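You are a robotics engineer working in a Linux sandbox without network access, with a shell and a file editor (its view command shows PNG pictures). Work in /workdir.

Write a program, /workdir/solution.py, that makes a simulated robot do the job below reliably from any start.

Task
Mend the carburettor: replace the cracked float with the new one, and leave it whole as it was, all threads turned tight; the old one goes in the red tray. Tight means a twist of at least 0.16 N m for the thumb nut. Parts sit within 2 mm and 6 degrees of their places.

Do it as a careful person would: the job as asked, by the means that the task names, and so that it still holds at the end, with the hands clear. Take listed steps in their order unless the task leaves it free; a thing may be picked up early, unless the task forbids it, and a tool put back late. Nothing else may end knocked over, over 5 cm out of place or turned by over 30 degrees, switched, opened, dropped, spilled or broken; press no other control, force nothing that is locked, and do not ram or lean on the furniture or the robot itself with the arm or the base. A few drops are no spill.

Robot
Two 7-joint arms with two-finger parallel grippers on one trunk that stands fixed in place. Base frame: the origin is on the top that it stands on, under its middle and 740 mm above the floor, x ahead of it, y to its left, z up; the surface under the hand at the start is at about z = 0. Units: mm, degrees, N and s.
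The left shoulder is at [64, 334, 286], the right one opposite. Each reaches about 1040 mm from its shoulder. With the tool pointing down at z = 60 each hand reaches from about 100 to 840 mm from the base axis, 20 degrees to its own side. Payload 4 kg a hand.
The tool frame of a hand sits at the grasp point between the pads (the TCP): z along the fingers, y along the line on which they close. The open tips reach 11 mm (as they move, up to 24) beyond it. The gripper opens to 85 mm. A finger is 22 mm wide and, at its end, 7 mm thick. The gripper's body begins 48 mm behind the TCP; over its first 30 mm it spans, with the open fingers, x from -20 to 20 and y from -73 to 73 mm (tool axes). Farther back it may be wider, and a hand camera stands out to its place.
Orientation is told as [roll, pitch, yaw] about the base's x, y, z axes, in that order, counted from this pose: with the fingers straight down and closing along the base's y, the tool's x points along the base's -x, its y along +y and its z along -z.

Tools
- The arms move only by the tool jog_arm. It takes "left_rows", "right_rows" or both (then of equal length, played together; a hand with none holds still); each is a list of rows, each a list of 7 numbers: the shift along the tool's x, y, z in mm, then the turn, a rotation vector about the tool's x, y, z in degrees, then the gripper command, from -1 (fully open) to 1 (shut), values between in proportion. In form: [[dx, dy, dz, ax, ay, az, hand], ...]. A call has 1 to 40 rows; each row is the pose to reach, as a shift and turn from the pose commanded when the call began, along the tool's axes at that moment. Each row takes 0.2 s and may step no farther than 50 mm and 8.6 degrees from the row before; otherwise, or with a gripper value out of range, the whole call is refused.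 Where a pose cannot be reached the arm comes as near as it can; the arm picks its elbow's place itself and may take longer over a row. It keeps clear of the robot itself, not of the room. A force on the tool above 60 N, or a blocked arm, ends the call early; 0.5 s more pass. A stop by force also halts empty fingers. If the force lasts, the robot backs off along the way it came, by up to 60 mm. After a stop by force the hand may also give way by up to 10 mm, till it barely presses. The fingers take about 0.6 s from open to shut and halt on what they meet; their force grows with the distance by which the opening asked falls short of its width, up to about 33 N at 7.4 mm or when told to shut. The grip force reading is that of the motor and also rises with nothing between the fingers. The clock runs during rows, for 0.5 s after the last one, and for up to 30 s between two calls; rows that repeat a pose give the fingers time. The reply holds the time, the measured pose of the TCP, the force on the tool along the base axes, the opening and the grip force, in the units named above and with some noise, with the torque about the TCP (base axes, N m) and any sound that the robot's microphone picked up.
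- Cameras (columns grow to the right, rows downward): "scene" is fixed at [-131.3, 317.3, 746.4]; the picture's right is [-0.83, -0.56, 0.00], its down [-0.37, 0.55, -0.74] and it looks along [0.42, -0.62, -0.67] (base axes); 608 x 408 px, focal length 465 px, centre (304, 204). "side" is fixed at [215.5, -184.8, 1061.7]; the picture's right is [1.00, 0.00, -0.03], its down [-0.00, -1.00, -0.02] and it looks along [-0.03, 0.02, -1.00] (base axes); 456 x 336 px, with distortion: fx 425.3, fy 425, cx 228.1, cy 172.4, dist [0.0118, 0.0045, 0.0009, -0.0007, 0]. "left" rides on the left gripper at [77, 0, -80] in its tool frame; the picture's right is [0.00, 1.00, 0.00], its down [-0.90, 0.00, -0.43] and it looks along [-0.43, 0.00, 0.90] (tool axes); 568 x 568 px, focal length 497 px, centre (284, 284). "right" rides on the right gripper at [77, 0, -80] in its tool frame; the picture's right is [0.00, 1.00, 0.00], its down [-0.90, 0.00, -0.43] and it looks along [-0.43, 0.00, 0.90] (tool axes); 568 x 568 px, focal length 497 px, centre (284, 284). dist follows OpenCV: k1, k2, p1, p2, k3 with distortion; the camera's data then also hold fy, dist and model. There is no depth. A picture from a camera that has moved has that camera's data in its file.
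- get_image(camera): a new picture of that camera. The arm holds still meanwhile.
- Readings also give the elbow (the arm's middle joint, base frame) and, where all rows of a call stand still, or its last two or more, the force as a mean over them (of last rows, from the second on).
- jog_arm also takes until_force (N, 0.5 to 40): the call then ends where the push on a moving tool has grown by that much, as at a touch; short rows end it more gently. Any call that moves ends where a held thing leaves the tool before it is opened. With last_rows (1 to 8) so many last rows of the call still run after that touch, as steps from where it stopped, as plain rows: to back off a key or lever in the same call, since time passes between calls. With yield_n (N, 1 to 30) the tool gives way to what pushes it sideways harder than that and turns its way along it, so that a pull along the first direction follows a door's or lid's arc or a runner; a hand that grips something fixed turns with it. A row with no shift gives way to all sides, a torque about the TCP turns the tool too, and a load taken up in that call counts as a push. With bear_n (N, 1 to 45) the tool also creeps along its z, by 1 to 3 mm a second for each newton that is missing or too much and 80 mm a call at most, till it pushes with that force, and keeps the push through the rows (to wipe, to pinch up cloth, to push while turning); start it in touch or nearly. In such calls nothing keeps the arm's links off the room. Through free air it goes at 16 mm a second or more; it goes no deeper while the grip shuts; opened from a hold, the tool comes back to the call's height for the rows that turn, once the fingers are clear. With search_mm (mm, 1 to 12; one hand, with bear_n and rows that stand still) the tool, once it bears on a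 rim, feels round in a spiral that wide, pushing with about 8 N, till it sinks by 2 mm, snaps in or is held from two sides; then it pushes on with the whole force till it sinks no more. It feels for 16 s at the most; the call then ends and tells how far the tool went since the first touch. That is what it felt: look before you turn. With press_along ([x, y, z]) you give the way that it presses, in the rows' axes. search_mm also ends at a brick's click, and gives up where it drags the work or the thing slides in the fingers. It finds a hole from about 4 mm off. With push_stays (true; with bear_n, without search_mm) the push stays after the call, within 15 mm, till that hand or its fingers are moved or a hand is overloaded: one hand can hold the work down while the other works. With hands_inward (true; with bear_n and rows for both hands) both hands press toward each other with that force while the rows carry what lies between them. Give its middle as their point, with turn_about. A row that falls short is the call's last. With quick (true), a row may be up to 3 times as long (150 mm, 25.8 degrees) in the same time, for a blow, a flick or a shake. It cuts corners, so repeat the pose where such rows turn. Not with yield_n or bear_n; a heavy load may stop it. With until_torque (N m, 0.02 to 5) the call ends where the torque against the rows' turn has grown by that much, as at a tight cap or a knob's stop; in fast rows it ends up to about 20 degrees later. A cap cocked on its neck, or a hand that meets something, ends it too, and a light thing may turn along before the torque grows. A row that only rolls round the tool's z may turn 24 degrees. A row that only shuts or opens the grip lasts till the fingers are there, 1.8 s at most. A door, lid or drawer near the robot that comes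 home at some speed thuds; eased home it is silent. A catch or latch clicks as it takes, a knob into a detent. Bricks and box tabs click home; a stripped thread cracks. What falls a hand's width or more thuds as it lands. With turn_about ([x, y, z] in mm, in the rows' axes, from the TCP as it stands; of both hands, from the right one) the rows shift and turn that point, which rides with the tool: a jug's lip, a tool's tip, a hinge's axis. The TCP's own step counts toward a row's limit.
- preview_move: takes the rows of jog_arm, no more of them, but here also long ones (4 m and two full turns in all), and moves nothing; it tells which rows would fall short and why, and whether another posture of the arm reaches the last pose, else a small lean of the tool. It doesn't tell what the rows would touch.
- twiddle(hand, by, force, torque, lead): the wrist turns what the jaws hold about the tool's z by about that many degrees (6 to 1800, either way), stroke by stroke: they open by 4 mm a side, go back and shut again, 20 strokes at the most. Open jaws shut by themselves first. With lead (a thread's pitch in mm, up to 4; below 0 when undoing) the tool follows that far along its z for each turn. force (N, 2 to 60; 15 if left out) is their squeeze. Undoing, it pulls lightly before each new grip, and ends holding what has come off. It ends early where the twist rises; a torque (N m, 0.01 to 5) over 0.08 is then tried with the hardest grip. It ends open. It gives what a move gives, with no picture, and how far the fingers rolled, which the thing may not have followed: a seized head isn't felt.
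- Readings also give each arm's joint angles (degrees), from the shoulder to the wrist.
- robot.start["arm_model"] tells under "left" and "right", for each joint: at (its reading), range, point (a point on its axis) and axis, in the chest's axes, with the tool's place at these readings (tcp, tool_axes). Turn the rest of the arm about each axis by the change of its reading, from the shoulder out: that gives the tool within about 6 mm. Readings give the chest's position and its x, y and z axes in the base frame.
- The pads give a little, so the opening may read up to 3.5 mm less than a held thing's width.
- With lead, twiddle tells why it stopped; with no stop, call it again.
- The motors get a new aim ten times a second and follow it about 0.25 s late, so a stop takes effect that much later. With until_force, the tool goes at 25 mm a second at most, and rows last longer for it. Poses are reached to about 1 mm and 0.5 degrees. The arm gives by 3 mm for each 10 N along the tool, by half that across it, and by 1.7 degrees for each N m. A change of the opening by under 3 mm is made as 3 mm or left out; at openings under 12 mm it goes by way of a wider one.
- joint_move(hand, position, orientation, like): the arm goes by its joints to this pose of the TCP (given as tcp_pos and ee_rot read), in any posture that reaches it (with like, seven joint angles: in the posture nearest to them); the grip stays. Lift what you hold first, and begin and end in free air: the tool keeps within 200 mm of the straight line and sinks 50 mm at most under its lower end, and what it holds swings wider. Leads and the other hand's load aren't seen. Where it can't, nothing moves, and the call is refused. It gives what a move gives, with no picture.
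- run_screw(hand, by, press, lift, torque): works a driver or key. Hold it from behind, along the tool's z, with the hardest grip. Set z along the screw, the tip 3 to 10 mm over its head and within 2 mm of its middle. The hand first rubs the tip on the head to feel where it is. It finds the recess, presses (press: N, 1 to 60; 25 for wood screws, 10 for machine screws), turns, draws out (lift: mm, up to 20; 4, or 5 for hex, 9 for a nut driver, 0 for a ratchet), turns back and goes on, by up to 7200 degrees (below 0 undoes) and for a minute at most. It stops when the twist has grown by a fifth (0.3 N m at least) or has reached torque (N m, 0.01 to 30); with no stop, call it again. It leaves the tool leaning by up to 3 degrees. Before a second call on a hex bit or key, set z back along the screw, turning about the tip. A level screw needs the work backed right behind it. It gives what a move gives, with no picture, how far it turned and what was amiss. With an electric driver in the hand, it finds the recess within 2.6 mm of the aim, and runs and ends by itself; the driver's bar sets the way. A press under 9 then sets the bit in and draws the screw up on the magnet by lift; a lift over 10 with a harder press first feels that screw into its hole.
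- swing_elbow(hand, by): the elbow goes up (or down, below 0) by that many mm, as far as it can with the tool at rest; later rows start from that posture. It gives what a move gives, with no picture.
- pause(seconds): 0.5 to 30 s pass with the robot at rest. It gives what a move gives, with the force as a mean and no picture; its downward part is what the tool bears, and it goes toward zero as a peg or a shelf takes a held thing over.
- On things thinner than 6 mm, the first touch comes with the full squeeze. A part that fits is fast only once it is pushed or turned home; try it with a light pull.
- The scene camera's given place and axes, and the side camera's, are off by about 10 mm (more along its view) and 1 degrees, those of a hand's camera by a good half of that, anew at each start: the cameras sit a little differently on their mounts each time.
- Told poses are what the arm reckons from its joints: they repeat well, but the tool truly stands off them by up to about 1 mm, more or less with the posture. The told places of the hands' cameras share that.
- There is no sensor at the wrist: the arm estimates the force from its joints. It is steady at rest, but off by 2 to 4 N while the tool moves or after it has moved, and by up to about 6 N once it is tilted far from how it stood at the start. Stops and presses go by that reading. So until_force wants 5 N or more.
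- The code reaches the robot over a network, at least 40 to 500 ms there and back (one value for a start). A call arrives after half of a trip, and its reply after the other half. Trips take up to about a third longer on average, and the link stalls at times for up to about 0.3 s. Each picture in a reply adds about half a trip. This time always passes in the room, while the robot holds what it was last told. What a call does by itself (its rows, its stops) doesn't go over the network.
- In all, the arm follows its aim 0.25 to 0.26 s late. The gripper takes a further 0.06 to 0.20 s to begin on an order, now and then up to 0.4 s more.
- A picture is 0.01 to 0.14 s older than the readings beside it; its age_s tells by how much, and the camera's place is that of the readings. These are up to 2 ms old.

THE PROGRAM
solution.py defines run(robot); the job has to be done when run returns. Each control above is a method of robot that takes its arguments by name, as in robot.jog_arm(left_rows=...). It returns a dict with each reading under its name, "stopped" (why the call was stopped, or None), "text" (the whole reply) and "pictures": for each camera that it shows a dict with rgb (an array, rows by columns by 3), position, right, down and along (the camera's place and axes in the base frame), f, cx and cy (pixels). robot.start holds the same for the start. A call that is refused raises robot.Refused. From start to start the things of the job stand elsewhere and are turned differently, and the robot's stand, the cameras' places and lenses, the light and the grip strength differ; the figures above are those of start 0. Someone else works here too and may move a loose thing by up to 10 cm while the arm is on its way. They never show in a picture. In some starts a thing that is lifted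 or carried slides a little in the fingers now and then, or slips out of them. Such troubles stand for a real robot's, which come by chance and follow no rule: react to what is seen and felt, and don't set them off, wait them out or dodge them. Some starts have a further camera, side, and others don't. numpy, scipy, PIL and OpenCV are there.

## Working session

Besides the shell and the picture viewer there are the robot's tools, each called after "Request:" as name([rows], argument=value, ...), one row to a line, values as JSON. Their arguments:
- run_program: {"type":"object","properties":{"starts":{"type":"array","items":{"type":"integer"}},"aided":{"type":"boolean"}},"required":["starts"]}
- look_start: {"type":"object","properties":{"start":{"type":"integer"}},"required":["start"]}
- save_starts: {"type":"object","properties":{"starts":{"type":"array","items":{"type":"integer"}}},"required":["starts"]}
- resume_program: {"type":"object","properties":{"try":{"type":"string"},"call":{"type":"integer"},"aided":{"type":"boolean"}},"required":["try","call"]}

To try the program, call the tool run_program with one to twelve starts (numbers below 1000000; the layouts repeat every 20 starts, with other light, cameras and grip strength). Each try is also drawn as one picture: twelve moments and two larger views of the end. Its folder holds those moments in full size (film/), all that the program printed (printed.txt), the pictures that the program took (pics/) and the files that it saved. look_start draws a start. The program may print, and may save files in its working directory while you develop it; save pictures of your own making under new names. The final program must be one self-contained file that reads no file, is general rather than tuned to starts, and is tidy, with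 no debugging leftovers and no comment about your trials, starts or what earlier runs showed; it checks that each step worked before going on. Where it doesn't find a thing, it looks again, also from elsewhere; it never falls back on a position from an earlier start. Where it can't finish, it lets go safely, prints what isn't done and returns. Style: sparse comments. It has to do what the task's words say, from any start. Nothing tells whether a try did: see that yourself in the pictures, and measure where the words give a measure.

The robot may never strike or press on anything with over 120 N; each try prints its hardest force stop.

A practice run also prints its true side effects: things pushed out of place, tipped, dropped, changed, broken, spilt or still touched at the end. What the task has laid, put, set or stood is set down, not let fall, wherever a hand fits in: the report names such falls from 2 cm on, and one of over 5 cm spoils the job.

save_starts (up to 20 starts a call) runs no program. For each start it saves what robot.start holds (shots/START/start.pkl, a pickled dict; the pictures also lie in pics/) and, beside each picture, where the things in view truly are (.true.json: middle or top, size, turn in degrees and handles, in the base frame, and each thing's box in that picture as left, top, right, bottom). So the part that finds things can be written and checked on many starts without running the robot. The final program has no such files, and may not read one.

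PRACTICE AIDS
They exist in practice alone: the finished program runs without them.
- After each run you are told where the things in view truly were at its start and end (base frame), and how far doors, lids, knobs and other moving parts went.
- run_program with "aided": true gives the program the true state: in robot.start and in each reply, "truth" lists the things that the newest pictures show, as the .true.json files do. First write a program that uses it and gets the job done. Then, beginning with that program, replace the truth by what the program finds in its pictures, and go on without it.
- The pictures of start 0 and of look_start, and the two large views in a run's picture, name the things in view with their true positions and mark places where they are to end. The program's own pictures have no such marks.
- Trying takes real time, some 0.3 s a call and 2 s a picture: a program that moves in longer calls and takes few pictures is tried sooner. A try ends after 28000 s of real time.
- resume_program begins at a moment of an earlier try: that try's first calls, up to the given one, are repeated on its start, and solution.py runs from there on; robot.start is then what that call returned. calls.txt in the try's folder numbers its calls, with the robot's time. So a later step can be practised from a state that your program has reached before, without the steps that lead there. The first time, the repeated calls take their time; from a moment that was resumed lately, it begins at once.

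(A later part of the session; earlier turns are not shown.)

```bash
cd /workdir && cat build.sh && wc -l dev/p*.py dev/spy.py && cat dev/p0_head.py dev/p1_vision.py
```

```text
#!/bin/bash
cd /workdir/dev && cat p0_head.py p1_vision.py p2_room.py p3_motion.py p4_job.py "$@" > ../solution.py && cd .. && python -c "import solution" && wc -l solution.py
   66 dev/p0_head.py
  296 dev/p1_vision.py
   88 dev/p2_room.py
  154 dev/p3_motion.py
  607 dev/p4_job.py
   86 dev/spy.py
 1297 total
"""Replace the carburettor's cracked float, using one arm and its hand camera."""
import itertools
from contextlib import suppress
from dataclasses import dataclass, replace
from functools import cached_property, partial
from typing import NamedTuple

import cv2
import numpy as np
from scipy.optimize import least_squares
from scipy.spatial import ConvexHull
from scipy.spatial.transform import Rotation

UP = np.array([0.0, 0.0, 1.0])


class Trouble(Exception):
    """A step that cannot be finished."""


class Slipped(Exception):
    """The held part has left the fingers."""


def spin(vector):
    return Rotation.from_rotvec(vector, degrees=True).as_matrix()


def turn_of(matrix):
    return Rotation.from_matrix(matrix).as_rotvec(degrees=True)


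def toward(angle):
    return np.array([np.cos(np.radians(angle)), np.sin(np.radians(angle)), 0.0])


def bearing(vector):
    return float(np.degrees(np.arctan2(vector[1], vector[0])))


def wrap(angle, period=360.0):
    return (angle + period / 2) % period - period / 2


def at(point, z):
    return np.array([point[0], point[1], z], float)


def apart(a, b):
    return float(np.hypot(a[0] - b[0], a[1] - b[1]))


def hoop(radii, z, count=12, x=0.0):
    return np.array([toward(a) * r + [x, 0, z] for r in radii for a in np.arange(count) * 360 / count + 7 * r])


def border(half_x, half_y, z, count=7):
    line = np.linspace(-1, 1, count)
    return np.array([[u * half_x, v * half_y, z] for u in line for v in line if 1 in (abs(u), abs(v))])


def lattice(reach, step, *ways):
    """Shifts on a grid along the given ways, x and y if none are given."""
    ways = np.array(ways or np.eye(3)[:2])
    line = np.arange(-round(reach / step), round(reach / step) + 1) * step
    return np.array(list(itertools.product(line, repeat=len(ways)))) @ ways


# ---------------------------------------------------------------- the parts

STUD = 38.0
WHOLE, NEAR, FAR, FLANK = 0.0, 0.12, -0.12, 0.72  # how squarely a rim has to face the eye to show


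@dataclass
class Kind:
    """A round part. Each rim is (radius, depth under the top, what shows of it, offset along the part's x)."""
    colour: str
    radius: float
    height: float
    seat: float  # height of its top when fitted
    lead: float  # how far over its seat it meets its post or stud
    grip: float  # height of the TCP over its top
    opening: float
    face: tuple
    rims: tuple
    rims_below: tuple = ()
    lies: tuple = ((0, 0), (90, 0))  # tilts and rolls at which it can rest
    pitches: tuple = (-42, 52)  # how far the hand can pitch at it without touching the table

    def __post_init__(self):
        self.rims_below = self.rims_below or [(r, self.height - depth, shows, x) for r, depth, shows, x in self.rims]
        self.shell = np.vstack([hoop([r], -depth, 20, x) for r, depth, _, x in (*self.rims, *self.rims_below)])
        self.extent = max(r + abs(x) for r, _, _, x in self.rims)

    def below(self, axes):
        """How far the lowest point lies under the middle of the top face."""
        return self.height if axes[2, 2] > 0.999 else -np.min(self.shell @ axes[2])

    def outline(self, top, axes, eye):
        """Points on the rims that show from the eye, and the rims' directions there, in the part's frame."""
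        eye = (eye - top) @ axes
        points, ways = [], []
        for radius, depth, shows, offset in self.rims if eye[2] > -self.height / 2 else self.rims_below:
            angles = np.linspace(0, 2 * np.pi, int(28 + 2 * radius), endpoint=False)
            out = np.stack([np.cos(angles), np.sin(angles), 0 * angles], 1)
            rim = out * radius + [offset, 0, -depth]
            sight = (eye - rim) / np.linalg.norm(eye - rim, axis=1, keepdims=True)
            shown = np.sign(shows) * np.sum(out * sight, 1) >= abs(shows)
            points.append(rim[shown])
            ways.append(np.cross(UP, out)[shown])
        return np.vstack(points), np.vstack(ways)


def ears(*rims):
    return [(radius, depth, WHOLE, x) for radius, depth in rims for x in (STUD, -STUD)]


NUT = Kind("brass", 11.5, 14.0, 134.0, 9.5, 12.5, 32.0, (4.5, 10),
           ((10.7, 0, WHOLE, 0), (3.22, 0, WHOLE, 0), (11.2, 9.2, NEAR, 0), (6.7, 14, FLANK, 0)),
           ((6.7, 14, WHOLE, 0), (3.22, 14, WHOLE, 0), (10.7, 9.2, WHOLE, 0), (11.2, 0, NEAR, 0)),
           ((0, 0), (47, 0), (90, 0), (180, 0)))
COVER = Kind("white", 28.0, 36.0, 120.0, 45.5, 2.0, 85.0, (9, 24),
             ((25.75, 0, WHOLE, 0), (27.75, 1.9, NEAR, 0), (28, 36, FLANK, 0), *ears((7.55, 0), (3.5, 0.9))),
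             ((27.8, 36, WHOLE, 0), (25, 36, WHOLE, 0), (27.75, 1.9, FLANK, 0), *ears((7.55, 36), (3.5, 35.1))),
             ((0, 0), (90, 57), (90, -57), (180, 0)), (-55, 68))
RING = Kind("white", 13.5, 9.0, 114.0, 8.6, 15.5, 40.0, (7, 12),
            ((13.4, 0, WHOLE, 0), (4.85, 0.5, WHOLE, 0), (13.5, 8.1, NEAR, 0)))
NEW_FLOAT = Kind("brass", 22.0, 18.0, 102.0, 30.0, 8.0, 58.0, (11, 18),
                 ((19.5, 0, WHOLE, 0), (22, 2.5, NEAR, 0), (21.9, 15.5, NEAR, 0), (9.65, 0, WHOLE, 0), (8.05, 1.8, FAR, 0)))
OLD_FLOAT = replace(NEW_FLOAT, colour="brown")


# ---------------------------------------------------------------- pictures

COLOURS = ("none", "table", "white", "green", "brass", "red", "brown")
FLAT, RISE, FREE, YAW = np.eye(6)[:2], np.eye(6)[2:3], np.eye(6)[:3], np.eye(6)[5]


def sample(image, pixels, smooth=True):
    flat = np.clip(pixels, -1e4, 1e4).reshape(-1, 2).astype(np.float32)
    grid = np.zeros((-(-len(flat) // 1024) * 1024, 2), np.float32)
    grid[:len(flat)] = flat
    found = cv2.remap(image, grid.reshape(-1, 1024, 2), None, cv2.INTER_LINEAR if smooth else cv2.INTER_NEAREST)
    return found.reshape(len(grid), -1)[:len(flat)].reshape(pixels.shape[:-1] + image.shape[2:])


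def tint(rgb):
    """Red over green, green over blue and brightness, as logarithms."""
    red, green, blue = np.moveaxis(np.log(rgb + 4), -1, 0)
    return np.stack([red - green, green - blue, (red + green + blue) / 3], -1)


class Fit(NamedTuple):
    top: np.ndarray
    axes: np.ndarray
    support: float


class View:
    """A picture with its camera. The mount is a correction of that camera's told place and axes."""

    def __init__(self, picture, mount=np.zeros(6), table=None):
        self.rgb = cv2.GaussianBlur(np.asarray(picture["rgb"], np.float32), (0, 0), 0.8)
        self.f, self.middle = picture["f"], np.array([picture["cx"], picture["cy"]])
        self.told = np.array(picture["position"]), np.array([picture[k] for k in ("right", "down", "along")])
        self.remount(mount)
        self.table = self.table_tint() if table is None else table
        self.labels = self.label()

    def remount(self, mount):
        self.eye = self.told[0] + mount[:3] @ self.told[1]
        self.axes = spin(mount[3:]) @ self.told[1]

    def project(self, points):
        seen = (points - self.eye) @ self.axes.T
        return self.middle + self.f * seen[..., :2] / np.maximum(seen[..., 2:], 1.0)

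    def inside(self, pixels, margin=0):
        return np.all((pixels >= margin) & (pixels <= np.array(self.rgb.shape[1::-1]) - 1 - margin), -1)

    def table_tint(self):
        """The commonest sandy tint where the table can be."""
        pixels = self.project(np.array([450.0, 0, 0]) + lattice(400, 8))
        seen = tint(sample(self.rgb, pixels[self.inside(pixels)]))
        seen = seen[(abs(seen[:, 0] - 0.15) < 0.2) & (abs(seen[:, 1] - 0.38) < 0.22) & (seen[:, 2] > 3.7)]
        if len(seen) < 30:
            return np.array([0.12, 0.3, 4.8])
        usual = np.median(seen, 0)
        for _ in range(4):
            off = np.linalg.norm((seen - usual)[:, :2], axis=1)
            usual = np.median(seen[off <= max(0.08, off.min())], 0)
        return usual

    def label(self):
        warm, yellow, light = np.moveaxis(tint(self.rgb) - self.table, -1, 0)
        tests = {
            "red": (warm > 0.55) & (yellow < 0.2) & (light > -2.0),
            "brown": (warm > 0.2) & (yellow > 0.0) & (yellow < warm + 0.25) & (light < -0.6) & (light > -2.6),
            "brass": (warm > -0.2) & (warm < 0.6) & (light > -1.8) & ((yellow > 0.33) | (yellow > 0.14) & (light > 0.42)),
            "green": (warm < -0.3) & (yellow > -0.03),
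            "white": (yellow < -0.105) & (abs(warm + 0.08) < 0.14) & (light > -0.75),
            "table": (abs(warm) < 0.09) & (yellow > -0.09) & (yellow < 0.2) & (light > -1.3)}
        return np.select(list(tests.values()), [COLOURS.index(name) for name in tests], 0).astype(np.uint8)

    def blank(self, points, radius):
        """Leave a row of balls out of the labels."""
        depths = (points - self.eye) @ self.axes[2]
        for pixel, depth in zip(self.project(points), depths):
            if depth > 20 and abs(pixel).max() < 5000:
                cv2.circle(self.labels, (int(pixel[0]), int(pixel[1])), int(self.f * radius / depth), 0, -1)

    def colours(self, points):
        return sample(self.labels, self.project(points), smooth=False)

    def likeness(self, pattern, places, yaw):
        """How well the colours at each place match a pattern."""
        total = np.zeros(len(places))
        for points, worth in pattern:
            values = np.array([worth.get(name, 0.0) for name in COLOURS])
            total += values[self.colours(places[:, None] + points @ spin(UP * yaw).T)].mean(1)
        return total

    def traced(self, points, ways):
        """Pixels of edge points and the edges' normals there."""
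        pixels = self.project(points)
        along = self.project(points + 0.1 * ways) - pixels
        along /= np.linalg.norm(along, axis=-1, keepdims=True) + 1e-9
        return pixels, np.stack([along[..., 1], -along[..., 0]], -1)

    @cached_property
    def grain(self):
        """Edge directions as doubled angles, with strength levelled off at one."""
        tone = cv2.GaussianBlur(np.log(self.rgb + 25), (0, 0), 1.0)
        dx, dy = (cv2.Sobel(tone, -1, *order, scale=1 / 8) for order in ((1, 0), (0, 1)))
        power = np.sum(dx * dx + dy * dy, -1) + 0.035 ** 2
        return np.dstack([np.sum(dx * dx - dy * dy, -1) / power, np.sum(2 * dx * dy, -1) / power])

    def agreement(self, kind, top, axes, shifts):
        """How well the part's rims lie on edges at each of the shifts."""
        points, ways = kind.outline(top, axes, self.eye)
        points = top + points @ axes.T
        nx, ny = self.traced(points, ways @ axes.T)[1].T
        grain = sample(self.grain, self.project(points + shifts[:, None]))
        return (grain[..., 0] @ (nx * nx - ny * ny) + grain[..., 1] @ (2 * nx * ny)) / len(points)

    def locate(self, kind, top, axes, shifts, freedoms):
        """Search over the shifts, and over the cover's turn, then fit."""
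        top = top + shifts[np.argmax(self.agreement(kind, top, axes, shifts))]
        if kind is COVER:
            turned = [axes @ spin(UP * angle) for angle in range(-18, 19)]
            axes = max(turned, key=lambda a: self.agreement(kind, top, a, np.zeros((1, 3))))
            freedoms = [*freedoms, [0, 0, 0, *axes[:, 2]]]
        return self.refine(kind, top, axes, freedoms)

    def recognise(self, kind, foot):
        """The best fit among all the ways in which the part can lie at about this point."""
        shifts, fits = lattice(3 + kind.extent / 3, 0.5 + kind.extent / 45), []
        for tilt, roll in kind.lies:
            starts = []
            for yaw in range(0, 360, 8) if tilt % 180 else range(0, 180, 6) if kind is COVER else [0]:
                axes = spin(UP * yaw) @ spin([0, tilt, 0]) @ spin(UP * roll)
                top = foot + at(axes[:, 2] * kind.height / 2, kind.below(axes))
                worth = self.agreement(kind, top, axes, shifts)
                starts.append(Fit(top + shifts[np.argmax(worth)], axes, worth.max()))
            for top, axes, _ in sorted(starts, key=lambda fit: fit.support)[-3:]:
                flat, free = (self.refine(kind, top, axes, [*moves, YAW]) for moves in (FLAT, FREE))
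                fits += [flat, free] if 2.5 < free.top[2] - top[2] < 12 else [flat]
        return max(fits, key=lambda fit: fit.support)

    def edges(self, pixels, normals, spread):
        """How far along each normal the likeliest edge lies, and its strength."""
        steps = np.arange(-6, 6.1, 0.5)
        lines = pixels[:, None] + normals[:, None] * steps[:, None]
        aside = normals[:, None, ::-1] * [1, -1]
        profile = sum(sample(self.rgb, lines + k * aside) for k in (-1.5, 0, 1.5)) / 3
        profile /= profile.mean(1, keepdims=True) + 25
        slope = np.linalg.norm(profile[:, 2:] - profile[:, :-2], axis=-1)
        before, peak, after = slope[:, :-2], slope[:, 1:-1], slope[:, 2:]
        worth = np.minimum(peak, 0.15) * np.exp(-0.5 * (steps[2:-2] / spread) ** 2) * (peak > before) * (peak >= after)
        best = (np.arange(len(pixels)), np.argmax(worth, 1))
        bend = np.minimum(before[best] - 2 * peak[best] + after[best], -1e-6)
        offset = steps[2:-2][best[1]] + 0.25 * np.clip((before[best] - after[best]) / bend, -1, 1)
        return offset, peak[best] * (worth[best] > 0) * self.inside(pixels, 8)

    def refine(self, kind, top, axes, freedoms):
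        """Fit the rims to edges. Each freedom is a shift and a turn, six numbers in the base frame."""
        freedoms = np.array(freedoms, float)
        for spread in (2.5, 2.0, 1.5, 1.2, 1.2):
            points, ways = kind.outline(top, axes, self.eye)
            arms = points @ axes.T
            pixels, normals = self.traced(top + arms, ways @ axes.T)
            offset, strength = self.edges(pixels, normals, spread)
            moves = freedoms[:, None, :3] + np.cross(np.radians(freedoms[:, None, 3:]), arms)
            effect = np.sum((self.project(top + arms + 0.1 * moves) - pixels) * normals, -1).T * 10
            change = np.zeros(len(freedoms))
            for _ in range(6):
                weight = np.minimum(strength / 0.06, 1) / (1 + ((offset - effect @ change) / (0.45 * spread)) ** 2) ** 2
                change = np.linalg.solve(effect.T * weight @ effect + 0.05 * np.eye(len(change)), effect.T * weight @ offset)
            top, axes = top + change @ freedoms[:, :3], spin(change @ freedoms[:, 3:]) @ axes
        borne_out = np.sum((abs(offset - effect @ change) < 1.0) & (strength > 0.02))
        return Fit(top, axes, borne_out / max(np.sum(self.inside(pixels, 8)), 0.75 * len(pixels)))


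# ---------------------------------------------------------------- colour patterns

LEAFLET = (420.0, 193.0, 265.0)
TRAY, TRAY_FLOOR = (140.0, 110.0, 28.0), 4.0


def on_leaflet(sheet):
    """Points of the leaflet's face, given across (-1 to 1) and upward (0 to 1); it faces along x."""
    width, depth, height = LEAFLET
    return np.array([[-v * depth, u * width / 2, v * height] for u, v in sheet])


def part_pattern(kind):
    ends = [hoop([5.5], kind.height, 6, x) for x in (STUD, -STUD)] if kind is COVER else []
    face = {kind.colour: 1, "table": -1}
    return [(hoop(kind.face, kind.height), face), *((end, {kind.colour: 0.15}) for end in ends),
            (hoop([kind.radius + 4 + kind.height / 2], kind.height / 2, 20), {"table": 1, kind.colour: -1})]


CARB_PATTERN = [
    (border(48, 38, 6), {"green": 1.2, "table": -1}),
    (border(72, 62, 0), {"table": 1, "green": -1, "white": -0.4}),
    (hoop([8, 18], 120, 6), {"white": 0.5, "table": -0.5, "green": -0.5}),
    (np.vstack([hoop([7], 131, 6, x) for x in (STUD, -STUD)]), {"brass": 1})]
TRAY_PATTERN = [
    (np.vstack([border(64, 49, 27), border(30, 25, 15, 3)]), {"red": 1, "table": -1}),
    (border(82, 67, 22), {"table": 0.7, "red": -1})]
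LEAFLET_PATTERN = [
    (on_leaflet(itertools.product(np.linspace(-0.96, 0.96, 9), np.linspace(0.03, 0.97, 6))), {"white": 1, "table": -1.5, "green": 0.3}),
    (on_leaflet(itertools.product((0.5, 0.7, 0.9), (0.08, 0.2, 0.32))), {"green": 0.6}),
    (np.array([[x, y, 0] for x in (12, 30) for y in np.linspace(-200, 200, 9)]), {"table": 0.7, "white": -0.7}),
    (on_leaflet([(u, v) for u in (-1.07, 1.07) for v in np.linspace(0.1, 1, 6)] + [(u, 1.06) for u in np.linspace(-1, 1, 8)]), {"white": -0.7})]


class Match(NamedTuple):
    place: np.ndarray
    yaw: float
    score: float


def match(views, pattern, places, yaws=(0.0,), count=1):
    """The best distinct places for a pattern, scored by the mean over the views."""
    scores = np.array([np.mean([v.likeness(pattern, places, yaw) for v in views], 0) for yaw in yaws])
    found = []
    for _ in range(count):
        turn, index = np.unravel_index(np.argmax(scores), scores.shape)
        near = np.linalg.norm(places - places[index], axis=1) < 30
        best = scores[turn, index]
        found.append(Match(places[near & (scores[turn] >= best - 0.03 * abs(best))].mean(0), float(yaws[turn]), float(best)))
        scores[:, near] = -9
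    return found


def sharpen(views, pattern, found, reach, swing):
    for scale in (1, 1 / 3):
        yaws = found.yaw + np.linspace(-1, 1, 7) * swing * scale if swing else (found.yaw,)
        found = match(views, pattern, found.place + lattice(reach * scale, reach * scale / 5), yaws)[0]
    return found
```

```bash
cd /workdir && cat dev/p2_room.py dev/p3_motion.py
```

```text
# ---------------------------------------------------------------- free space

FLIP = np.diag([-1.0, 1.0, -1.0])


class Pose(NamedTuple):
    """TCP, the direction in which the camera stands out, and where the fingers lean to (its length in degrees)."""
    p: np.ndarray
    heading: float
    lean: np.ndarray = np.zeros(3)

    @property
    def axes(self):
        return spin(np.cross(self.lean, UP)) @ spin(UP * (self.heading - 180)) @ FLIP

    @property
    def pitch(self):
        return float(self.lean @ toward(self.heading))

    def level(self, z):
        return self._replace(p=at(self.p, z))

    def shifted(self, by):
        return self._replace(p=self.p + by)


def aimed(spot, target, heading, pitch):
    """The pose that puts a point of the tool frame on the target, a little higher where the fingers slant."""
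    pose = Pose(target, heading, toward(heading) * pitch)
    return pose.shifted(UP * min(0.17 * abs(pitch), 7) - pose.axes @ spot)


def hand_balls(opening):
    """The hand and the wrist as balls in the tool frame: x, y, z, radius."""
    half = opening / 2
    balls = [(x, side * y, z, r) for side in (-1, 1) for x in (-5, 5) for y, z, r in (
        (half + 4, 16, 7), (half + 4, 2, 7), (half + 8, -14, 10), (half + 16, -34, 12), (half / 2 + 38, -62, 15))]
    balls += [(0, 0, -75, 28), (0, 0, -115, 45), (90, 0, -88, 26), (55, 0, -100, 18), (-50, 0, -108, 26), (50, 0, -155, 50)]
    return np.array(balls + [(0, 0, -z, 52) for z in range(160, 341, 60)], float)


class Room:
    """What stands on the table, as upright posts (x, y, radius, height), the leaning leaflet and the table's edge."""

    def __init__(self, shoulders, parts):
        self.fixtures = [(0, 0, 65, 250), (0, 0, 25, 1200), *((x, y, 55, 330) for x, y, _ in shoulders)]
        self.stand = np.vstack([shoulder + hoop([60], 0) for shoulder in shoulders])
        self.parts, self.tray, self.leaflet = parts, None, None
        self.grid = np.array([500.0, 0, 0]) + lattice(760, 15)
        self.bare, self.edges = np.zeros((0, 3)), None

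    def map(self, views):
        """Add the stretches of bare table that the views show."""
        around = self.grid[:, None] + hoop([15, 35, 55], 0)
        bare = np.any([view.colours(around) == COLOURS.index("table") for view in views], 0).mean(1) > 0.95
        self.bare, self.grid = np.vstack([self.bare, self.grid[bare & (self.grid[:, 0] > 0)]]), self.grid[~bare]
        self.edges = ConvexHull(np.vstack([self.bare, self.stand])[:, :2]).equations

    def inside(self, points):
        """How far the points are from leaving the known table; there may be a wall beyond it."""
        return 55 - np.max(points[..., :2] @ self.edges[:, :2].T + self.edges[:, 2], -1)

    def gap(self, points, without=None):
        posts = self.fixtures + [post for part in self.parts if part is not without for post in part.posts]
        if self.tray:
            walls = self.tray.place + border(TRAY[0] / 2, TRAY[1] / 2, 0) @ spin(UP * self.tray.yaw).T
            posts += [(x, y, 9, TRAY[2]) for x, y, _ in walls]
        x, y, radius, height = np.transpose(posts)
        gaps = np.maximum(np.hypot(points[:, :1] - x, points[:, 1:2] - y) - radius, points[:, 2:] - height).min(1)
        if not self.leaflet:
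            return gaps
        foot, facing, _ = self.leaflet
        width, depth, height = LEAFLET
        across, behind, z = (points - foot) @ toward(facing + 90), (foot - points) @ toward(facing), points[:, 2]
        face = (z * depth - behind * height) / np.hypot(depth, height)
        return np.minimum(gaps, np.max([abs(across) - width / 2 - 30, -behind, behind - depth, z - height, face], axis=0))

    def clearance(self, balls, without=None):
        return float(np.min(self.gap(balls[:, :3], without) - balls[:, 3]))

    def leeway(self, balls, without=None):
        """The clearance, also from the table's edge."""
        return min(self.clearance(balls, without), float(np.min(self.inside(balls) - balls[:, 3])))

    def open_places(self, places):
        return places[(self.gap(places) > -15) & (self.inside(places) > 0)]


# ---------------------------------------------------------------- the arm

class Arm:
    WRIST, NEAREST, FARTHEST = 310.0, 275.0, 716.0

    def __init__(self, robot, side):
        self.robot, self.side, self.state = robot, side, robot.start
        joints = robot.start["arm_model"][side]["point"]
        self.shoulder = at(joints[0], joints[1][2]) + robot.start["chest position"]
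        camera = robot.start["pictures"][side]
        self.camera, self.gaze = (camera["position"] - self.p) @ self.axes, camera["along"] @ self.axes
        self.opening, self.load = 85.0, None
        self.sync()

    def read(self, name):
        return np.array(self.state[f"{self.side}_{name}"], float)

    @property
    def p(self):
        return self.read("tcp_pos")

    @property
    def axes(self):
        return Rotation.from_euler("xyz", self.read("ee_rot"), degrees=True).as_matrix() @ FLIP

    @property
    def width(self):
        return float(self.read("width"))

    def sync(self):
        """Take the measured pose for the commanded one."""
        self.aim = p, axes = self.p, self.axes
        lean = toward(bearing(axes[:, 2])) * np.degrees(np.arccos(min(-axes[2, 2], 1.0)))
        heading = bearing(spin(np.cross(UP, lean)) @ axes[:, 0])
        roughly = self.outward(p) + self.read("joint angles")[6] * (1 if self.side == "right" else -1)
        self.pose = Pose(p, roughly + wrap(heading - roughly), lean)

    def links(self):
        """Points along the arm, to leave out of a picture."""
        joints = [at(self.shoulder, 30), self.shoulder, self.read("elbow"), *(self.p - self.axes[:, 2] * d for d in (self.WRIST, 60))]
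        return np.vstack([np.linspace(a, b, 14) for a, b in zip(joints, joints[1:])])

    def body(self, pose, hand):
        """The hand's balls and some for the forearm, in the base frame."""
        axes = pose.axes
        wrist = pose.p - axes[:, 2] * self.WRIST
        forearm = np.linspace(wrist, at((wrist + self.shoulder) / 2, self.shoulder[2] + 230), 5)
        return np.c_[np.vstack([pose.p + hand[:, :3] @ axes.T, forearm]), np.r_[hand[:, 3], [50] * 5]]

    def outward(self, p):
        return bearing(p - self.shoulder)

    def twist(self, pose):
        return pose.heading - self.outward(pose.p)

    def reaches(self, pose):
        """Whether the wrist is neither too near the shoulder nor too far from it."""
        wrist = pose.p - pose.axes[:, 2] * self.WRIST - self.shoulder
        return np.hypot(*wrist[:2]) >= self.NEAREST - max(0.0, wrist[2] - 50) / 3 and np.linalg.norm(wrist) <= self.FARTHEST

    def leaning(self, p, twist):
        """The pose at p that leans no farther than the arm's reach demands."""
        out = self.outward(p)
        poses = (Pose(p, out + twist, toward(out) * lean) for lean in sorted(range(-50, 51, 2), key=abs))
        return next(filter(self.reaches, poses), Pose(p, out + twist))

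    def arc(self, a, b, lag=1.0):
        """Poses from a to b on a curve about the shoulder; with more lag the wrist turns later."""
        first, last = (np.array([apart(q.p, self.shoulder), self.outward(q.p), q.p[2], self.twist(q)]) for q in (a, b))
        poses = [a]
        for share in np.linspace(0, 1, 2 + int(max(apart(a.p, b.p) / 30, abs(b.heading - a.heading) / 13))):
            radius, out, z, twist = first + (last - first) * share ** np.array([1 / lag, 1 / lag, 1, lag])
            poses.append(self.leaning(at(self.shoulder + toward(out) * radius, z), twist))
        return poses + [b] if apart(a.p, b.p) > 20 or abs(a.heading - b.heading) > 20 else [a, b]

    def call(self, name, **arguments):
        self.state = getattr(self.robot, name)(**arguments)
        if self.load and self.width < 2 * self.load.radius - 9:
            self.load = None
            self.sync()
            raise Slipped

    def play(self, rows, **options):
        """Run rows of shifts and turns; False if the arm was stopped or fell short."""
        rows = [[float(v) for v in (*row, 1 - self.opening / 42.5)] for row in rows]
        self.call("jog_arm", **{self.side + "_rows": rows}, **options)
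        if self.state["stopped"] or "out of reach" in self.state["text"]:
            self.sync()
            return False
        p, axes = self.aim
        self.aim = (p + axes @ rows[-1][:3], axes @ spin(rows[-1][3:6]))
        return True

    def move(self, *poses, step=35, **options):
        """Go through the poses on straight lines; False if the arm was stopped or fell short."""
        path = []
        for a, b in zip((self.pose, *poses), poses):
            turn = np.hypot(b.heading - a.heading, 1.2 * np.linalg.norm(b.lean - a.lean))
            turn = max(turn, np.linalg.norm(turn_of(a.axes.T @ b.axes)))
            count = int(max(1, np.ceil(np.linalg.norm(b.p - a.p) / step), np.ceil(turn / 7)))
            path += [Pose(*(u + (v - u) * k / count for u, v in zip(a, b))) for k in range(1, count + 1)]
        while path:
            p, axes = self.aim
            rows = [[*axes.T @ (q.p - p), *turn_of(axes.T @ q.axes)] for q in path[:40]]
            rows = list(itertools.takewhile(lambda row: np.linalg.norm(row[3:]) < 160, rows))
            if not self.play(rows, **options):
                return False
            self.pose, path = path[len(rows) - 1], path[len(rows):]
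        return True

    def feel(self, z, force):
        """Go straight up or down to z; False if a touch holds the tool back."""
        goal, (line, axes) = self.pose.level(z), self.aim
        for _ in range(5):
            before = self.p[2]
            if self.move(goal, step=4, until_force=force):
                return True
            self.aim, self.pose = (at(line, self.p[2]), axes), goal.level(self.p[2])
            if abs(self.p[2] - before) < 0.7:
                break
        return False

    def roll(self, angle, sink=0.0):
        """Turn about the fingers, slowly enough for the wrist to do it without the elbow."""
        count = int(np.ceil(abs(angle) / 10.5))
        if not self.play(np.linspace(0, [0, 0, sink, 0, 0, angle], count + 1)[1:]):
            raise Trouble("the wrist was stopped in a turn")
        self.pose = Pose(self.pose.p - UP * sink, self.pose.heading - angle)

    def rest(self):
        self.play([[0] * 6])

    def settle(self):
        """Take up the servo's standing error."""
        for _ in range(4):
            if apart(self.p, self.pose.p) <= 0.45 and abs(self.p[2] - self.pose.p[2]) <= 0.7:
                return
            self.aim = (self.p, self.aim[1])
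            self.move(self.pose, self.pose)

    def open_to(self, opening):
        self.opening, self.load = opening, None
        self.rest()

    def shut(self, kind):
        """Close on a part; False, with the fingers open again, if the width is not the part's."""
        self.open_to(0.0)
        if not 2 * kind.radius - 3 < self.width < kind.radius + kind.extent + 2.5:
            self.open_to(kind.opening)
            return False
        self.load = kind
        return True
```

```bash
cd /workdir && head -330 dev/p4_job.py
```

```text
# ---------------------------------------------------------------- the job

HOVER, STROKE, TIGHT = 45.0, 210.0, 0.19
PADS = np.array([0.0, 0.0, 18.0])
NUDGES = [np.zeros(3)] * 2 + [toward(a) * r for r, count in ((1.1, 4), (2.2, 7)) for a in np.arange(count) * 360 / count]
HALF_TURN = np.arange(0, 180, 20.0)
TABLE = np.array([450.0, 0, 0]) + lattice(760, 7)


def find_leaflet(views, carb):
    """The leaflet stands near the carburettor and faces it."""
    places, found = carb + lattice(440, 22), []
    for yaw in np.arange(0, 360, 9):
        facing = ((carb - places) @ toward(yaw) > 70) & (abs((carb - places) @ toward(yaw + 90)) < 330)
        found += match(views, LEAFLET_PATTERN, places[facing], (yaw,))
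    return sharpen(views, LEAFLET_PATTERN, max(found, key=lambda m: m.score), 30, 9)


def studs(place, yaw):
    return [at(place, NUT.seat) + sign * STUD * toward(yaw) for sign in (1, -1)]


def adjust(sightings, mount, carb):
    """The camera mount and the carburettor's place that explain sightings of the nuts best, and how many fit."""
    def misfit(x):
        nuts, errors = studs(x[6:8], x[8]), []
        for view, k, pixel in sightings:
            view.remount(x[:6])
            errors.append((view.project(nuts[k]) - pixel) * np.linalg.norm(nuts[k] - view.eye) / view.f)
        return np.concatenate([np.ravel(errors) / 0.2, x[:6] / [5, 5, 12, 0.6, 0.6, 0.6]])

    best = least_squares(misfit, [*mount, *carb.place[:2], carb.yaw], loss="soft_l1")
    agreeing = np.sum(np.linalg.norm(best.fun[:-6].reshape(-1, 2), axis=1) < 5)
    return best.x[:6], Match(at(best.x[6:], 0), best.x[8], agreeing)


class Hold(NamedTuple):
    """A part's top and axes in the tool frame, and the hand's pitch at the grip."""
    offset: np.ndarray
    turn: np.ndarray
    pitch: float

    @property
    def level(self):
        """The pitch at which the part would be upright."""
        return float(np.degrees(np.arctan2(self.turn[0, 2], -self.turn[2, 2])))


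class Part:
    def __init__(self, name, kind):
        self.name, self.kind = name, kind
        self.top, self.axes = None, np.eye(3)  # as last seen; no top while it is held or lost
        self.seat, self.seat_yaw = None, None  # its top when fitted with the hand's heading there, and its own
        self.hold = None

    def stand(self, top, yaw=0.0):
        self.top, self.axes = top, spin(UP * yaw)

    @property
    def upright(self):
        return self.axes[2, 2] > 0.99

    @property
    def foot(self):
        return at(self.top - self.axes[:, 2] * self.kind.height / 2, self.top[2] - self.kind.below(self.axes))

    @property
    def line(self):
        """The heading that a grip must have, give or take half a turn; None if any will do."""
        if abs(self.axes[2, 2]) < 0.99:
            return bearing(self.axes[:, 2])
        return bearing(self.axes[:, 0]) if self.kind is COVER else None

    @property
    def on_seat(self):
        return self.seat is not None and self.upright and apart(self.top, self.seat.p) < 4 and self.top[2] > self.kind.seat - 4

    @property
    def posts(self):
        if self.top is None:
            return []
        kind, height = self.kind, self.top[2] + np.max(self.kind.shell @ self.axes[2]) + 4
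        if kind is COVER and self.upright:
            return [(*(self.top + self.axes[:, 0] * x)[:2], r, height) for x, r in ((0, kind.radius), (STUD, 8), (-STUD, 8))]
        return [(*self.foot[:2], kind.extent, height)]

    def held_at(self, pose):
        return Hold((self.top - pose.p) @ pose.axes * [1, 0, 1], pose.axes.T @ self.axes, pose.pitch)

    def righting(self, hold):
        """The pitch at which to set it down: turned toward upright if that gets it over, else as it was taken."""
        low, high = self.kind.pitches
        pitch = float(np.clip(hold.level, low, high))
        enough = min(abs(hold.level - hold.pitch), high - low) - 15
        return pitch if abs(pitch - hold.pitch) >= enough else hold.pitch


class Job:
    def __init__(self, robot):
        self.robot = robot
        self.arms = [Arm(robot, side) for side in ("left", "right")]
        self.arm, self.held, self.carb = None, None, None
        self.mount, self.table, self.scene_shift = np.zeros(6), None, np.zeros(3)
        self.nuts = [Part("first nut", NUT), Part("second nut", NUT)]
        self.cover, self.ring = Part("cover", COVER), Part("baffle ring", RING)
        self.old, self.new = Part("cracked float", OLD_FLOAT), Part("new float", NEW_FLOAT)
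        self.room = Room([arm.shoulder for arm in self.arms], [*self.nuts, self.cover, self.ring, self.old, self.new])

    def steps(self):
        yield "find the carburettor", self.survey
        for part in (*self.nuts, self.cover, self.ring):
            yield f"take off the {part.name}", partial(self.bring, part, self.lay_aside)
        yield "put the cracked float in the tray", partial(self.bring, self.old, self.lay_in_tray)
        for part in (self.new, self.ring, self.cover, *self.nuts):
            yield f"fit the {part.name}", partial(self.bring, part, self.fit)
        for nut in self.nuts:
            yield f"tighten the {nut.name}", partial(self.tighten, nut)

    # ------------------------------------------------------------ getting about

    def route(self, goal):
        """The lowest way across to the goal that keeps the hand and its load clear."""
        arm, hand = self.arm, hand_balls(max(self.arm.width, self.arm.opening))
        if self.held:
            load = self.held.hold.offset + self.held.kind.shell[::3] @ self.held.hold.turn.T
            hand = np.vstack([hand, np.c_[load, np.full(len(load), 4)]])

        def clearance(pose):
            return self.room.clearance(arm.body(pose, hand))

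        for level in np.arange(max(arm.pose.p[2], goal.p[2]), 400, 10):
            ends = arm.pose.level(level), goal.level(level)
            needed = min(12, *(clearance(pose.level(max(level, 290))) - 3 for pose in ends))
            for lag in (1, 3, 1 / 3):
                across = arm.arc(*ends, lag)
                if all(clearance(pose) >= needed for pose in across):
                    return [pose if arm.reaches(pose) else arm.leaning(pose.p, arm.twist(pose)) for pose in across]
        raise Trouble("there is no free way")

    def travel(self, goal):
        for _ in range(2):
            across = self.route(goal)
            if self.arm.move(across[0], *across, across[-1], goal):
                return
            if "force" in (self.arm.state["stopped"] or ""):
                break
        raise Trouble("the arm was stopped on its way")

    def roomiest(self, spot, target, opening, part=None, worth=None):
        """The best pose that puts a point of the tool frame on the target; None where the hand has no room."""
        arm, hand, out = self.arm, hand_balls(opening), self.arm.outward(target)
        line, (low, high) = (part.line, part.kind.pitches) if part else (None, NUT.pitches)
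        twists = range(-150, 151, 15) if line is None else wrap(line - out + np.array([0, 180]))
        best, best_rate = None, -np.inf
        for twist, pitch in itertools.product(twists, sorted({low, high, *range(-40, high, 5)}, key=abs)):
            pose = aimed(spot, target, out + twist, pitch)
            rate = -0.02 * abs(twist) - 0.3 * abs(pitch) - 0.3 * max(-pitch, 0) - 18 * bool(pitch) + (worth(pose) if worth else 0)
            if rate + 25 > best_rate and abs(twist) < 165 and arm.reaches(pose) and arm.reaches(pose.shifted(UP * HOVER)):
                gap = self.room.leeway(arm.body(pose, hand), part)
                rate += min(gap, 8 * gap, 25)
                if gap > (-10 if part else 3) and rate > best_rate:
                    best, best_rate = pose, rate
        return best

    # ------------------------------------------------------------ looking

    def look(self):
        self.arm.rest()
        return View(self.robot.get_image(camera=self.arm.side)["pictures"][self.arm.side], self.mount, self.table)

    def look_at(self, point, distance):
        """A view of the point from this distance or, for want of room, a greater one; None if there is none."""
        arm = self.arm
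        for more in (0, 60, 120):
            pose = self.roomiest(arm.camera + arm.gaze * (distance + more), point, arm.width)
            if pose:
                self.travel(pose)
                return self.look()
        return None

    def scene(self, picture=None):
        view = View(picture or self.robot.get_image(camera="scene")["pictures"]["scene"])
        view.eye = view.eye + self.scene_shift
        for arm in self.arms:
            view.blank(arm.links(), 50)
        return view

    def engage(self, cost):
        """Pick the working arm and park the other; False if that changes nothing."""
        arm, idle = sorted(self.arms, key=cost)
        if arm is self.arm:
            return False
        rest = at(idle.shoulder + toward(np.sign(idle.shoulder[1]) * 5) * 270, 430)
        idle.move(idle.pose.level(max(idle.p[2], 350)), Pose(rest, idle.outward(rest) + np.clip(idle.twist(idle.pose), -140, 140)))
        self.arm = arm
        arm.move(arm.pose.level(max(arm.p[2], 330)))
        return True

    def circle(self, place, z):
        """Views from over a place with the wrist turned three ways."""
        views = []
        for twist in np.array([1, 0, -1]) * np.copysign(100, self.arm.twist(self.arm.pose)):
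            self.travel(self.arm.leaning(at(place, z), twist))
            views.append(self.look())
        return views

    def survey(self):
        pictures = self.robot.start["pictures"]
        first, plain = self.scene(pictures["scene"]), View(pictures["scene"])
        for guess in match([plain], CARB_PATTERN, TABLE[TABLE[:, 0] > 0], HALF_TURN, 3):
            guess = sharpen([plain], CARB_PATTERN, guess, 9, 15)
            if guess.score < 1.5 or min(apart(arm.shoulder, guess.place) for arm in self.arms) > 700:
                continue
            self.engage(lambda arm: apart(arm.shoulder, guess.place))
            views = self.circle(guess.place, 310)
            carb = sharpen(views, CARB_PATTERN, match(views, CARB_PATTERN, guess.place + lattice(110, 7), HALF_TURN)[0], 8, 12)
            if carb.score > 1.6:
                break
        else:
            raise Trouble("the carburettor is not to be seen")
        self.scene_shift = carb.place - guess.place
        first.eye = first.eye + self.scene_shift
        self.room.leaflet = foot, facing, _ = find_leaflet([*views, first, self.scene()], carb.place)
        if self.engage(lambda arm: apart(arm.shoulder, carb.place) - 0.3 * (arm.shoulder - foot) @ toward(facing)):
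            views = self.circle(carb.place, 310)
        self.table = np.median([view.table for view in views], 0)
        self.chart(self.calibrate(carb, views), [*views, first, self.scene()])

    def calibrate(self, guess, high_views):
        """Work out both the camera's mount and the carburettor's place from views of its nuts."""
        for z in (205, 235, 195):
            views, carb, mount = high_views + self.circle(guess.place, z), guess, np.zeros(6)
            for reach in (14, 2):
                sightings = []
                for view in views:
                    view.remount(mount)
                    expected = carb if reach < 10 else sharpen([view], CARB_PATTERN, guess, 18, 6)
                    for k, nut in enumerate(studs(expected.place, expected.yaw)):
                        fit = view.locate(NUT, nut, np.eye(3), lattice(reach, 0.6), FREE)
                        if fit.support > 0.5:
                            sightings.append((view, k, view.project(fit.top)))
                mount, carb = adjust(sightings, mount, carb)
            if carb.score >= 8:
                self.mount = mount
                return carb
        raise Trouble("the carburettor's nuts are not to be made out")

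    def chart(self, carb, views):
        """Note the seats of the parts, the free table, the tray and the new float."""
        arm, room, self.carb = self.arm, self.room, carb.place
        heading = arm.outward(self.carb) + wrap(carb.yaw - arm.outward(self.carb), 180)
        for nut, top in zip(self.nuts, studs(self.carb, carb.yaw)):
            nut.top, nut.seat = top, Pose(top, arm.outward(top) + STROKE / 2)
            room.fixtures.append((*top[:2], 5, 131))
        for part in (self.cover, self.ring, self.old):
            part.stand(at(self.carb, part.kind.seat), heading)
            part.seat = Pose(part.top, heading)
        room.fixtures += [(*self.carb[:2], radius, height) for radius, height in ((72, 8), (55, 86), (8, 114))]
        room.map(views)
        places = room.open_places(TABLE)
        tray = sharpen(views, TRAY_PATTERN, match(views, TRAY_PATTERN, places, HALF_TURN)[0], 8, 14)
        spare = sharpen(views, part_pattern(NEW_FLOAT), match(views, part_pattern(NEW_FLOAT), places)[0], 6, 0)
        room.tray = tray if tray.score > 0.3 else None
        self.new.top = at(spare.place, NEW_FLOAT.height) if spare.score > 0.5 else None

    def measure(self, part, reach):
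        """Fit an upright part near the place where it was last seen; False if it is not there."""
        fit = self.look().locate(part.kind, part.top, part.axes, lattice(reach, 0.5), FLAT)
        if fit.support > 0.42:
            part.top, part.axes = fit.top, fit.axes
        return fit.support > 0.42

    def gauge(self, nut):
        """Measure the height of a nut on its stud; False if it is not there."""
        fit = self.look().locate(NUT, at(nut.seat.p, nut.top[2]), np.eye(3), lattice(4, 0.25, UP), RISE)
        if fit.support > 0.4:
            nut.top = fit.top
        return fit.support > 0.4

    def hunt(self, pattern, yaws, near, perches=np.zeros((0, 3))):
        """Places that have the thing's colours, as seen near its last place, where the scene shows it, then all over."""
        def likely():
            yield near
            for found in match([self.scene()], pattern, self.room.open_places(TABLE), yaws, 3):
                yield found.place
            left = self.room.bare
            while len(left):
                place = left[np.argmin(np.linalg.norm(left - near, axis=1))]
                left = left[np.linalg.norm(left - place, axis=1) > 150]
                yield place

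        tried = []
        for place in likely():
            view = self.look_at(place, 330)
            if view:
                self.room.map([view])
                places = np.vstack([self.room.open_places(place + lattice(200, 3)), perches])
                for found in match([view], pattern, places, yaws, 5):
                    if found.score > 0.7 and sum(np.linalg.norm(found.place - other) < 15 for other in tried) < 2:
                        tried.append(found.place)
                        yield found.place

    def find(self, part, near):
        """Search for a part, however it lies, on the table or on the carburettor."""
        kind, part.top = part.kind, None
        twins = [other.foot for other in self.room.parts if other.kind is kind and other.top is not None]
        perches = at(self.carb, kind.seat - kind.height) + lattice(45, 3)
        for place in self.hunt(part_pattern(kind), HALF_TURN if kind is COVER else (0.0,), at(near, 0), perches):
            view = all(np.linalg.norm(place - twin) > 16 for twin in twins) and self.look_at(place + UP * kind.height / 2, 220)
            fit = view and view.recognise(kind, place)
            if fit and fit.support > 0.6:
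                part.top, part.axes = fit.top, fit.axes
                return
        raise Trouble(f"the {part.name} is not to be found")

    def see_tray(self, view, near):
        found = sharpen([view], TRAY_PATTERN, match([view], TRAY_PATTERN, near + lattice(40, 6), HALF_TURN)[0], 8, 14)
        if found.score > 0.8:
            self.room.tray = found
        return found.score > 0.8

    def find_tray(self):
        for place in self.hunt(TRAY_PATTERN, HALF_TURN, self.room.tray.place if self.room.tray else self.carb):
            view = self.look_at(place, 330)
            if view and self.see_tray(view, place):
                return
        raise Trouble("the tray is not to be found")
```

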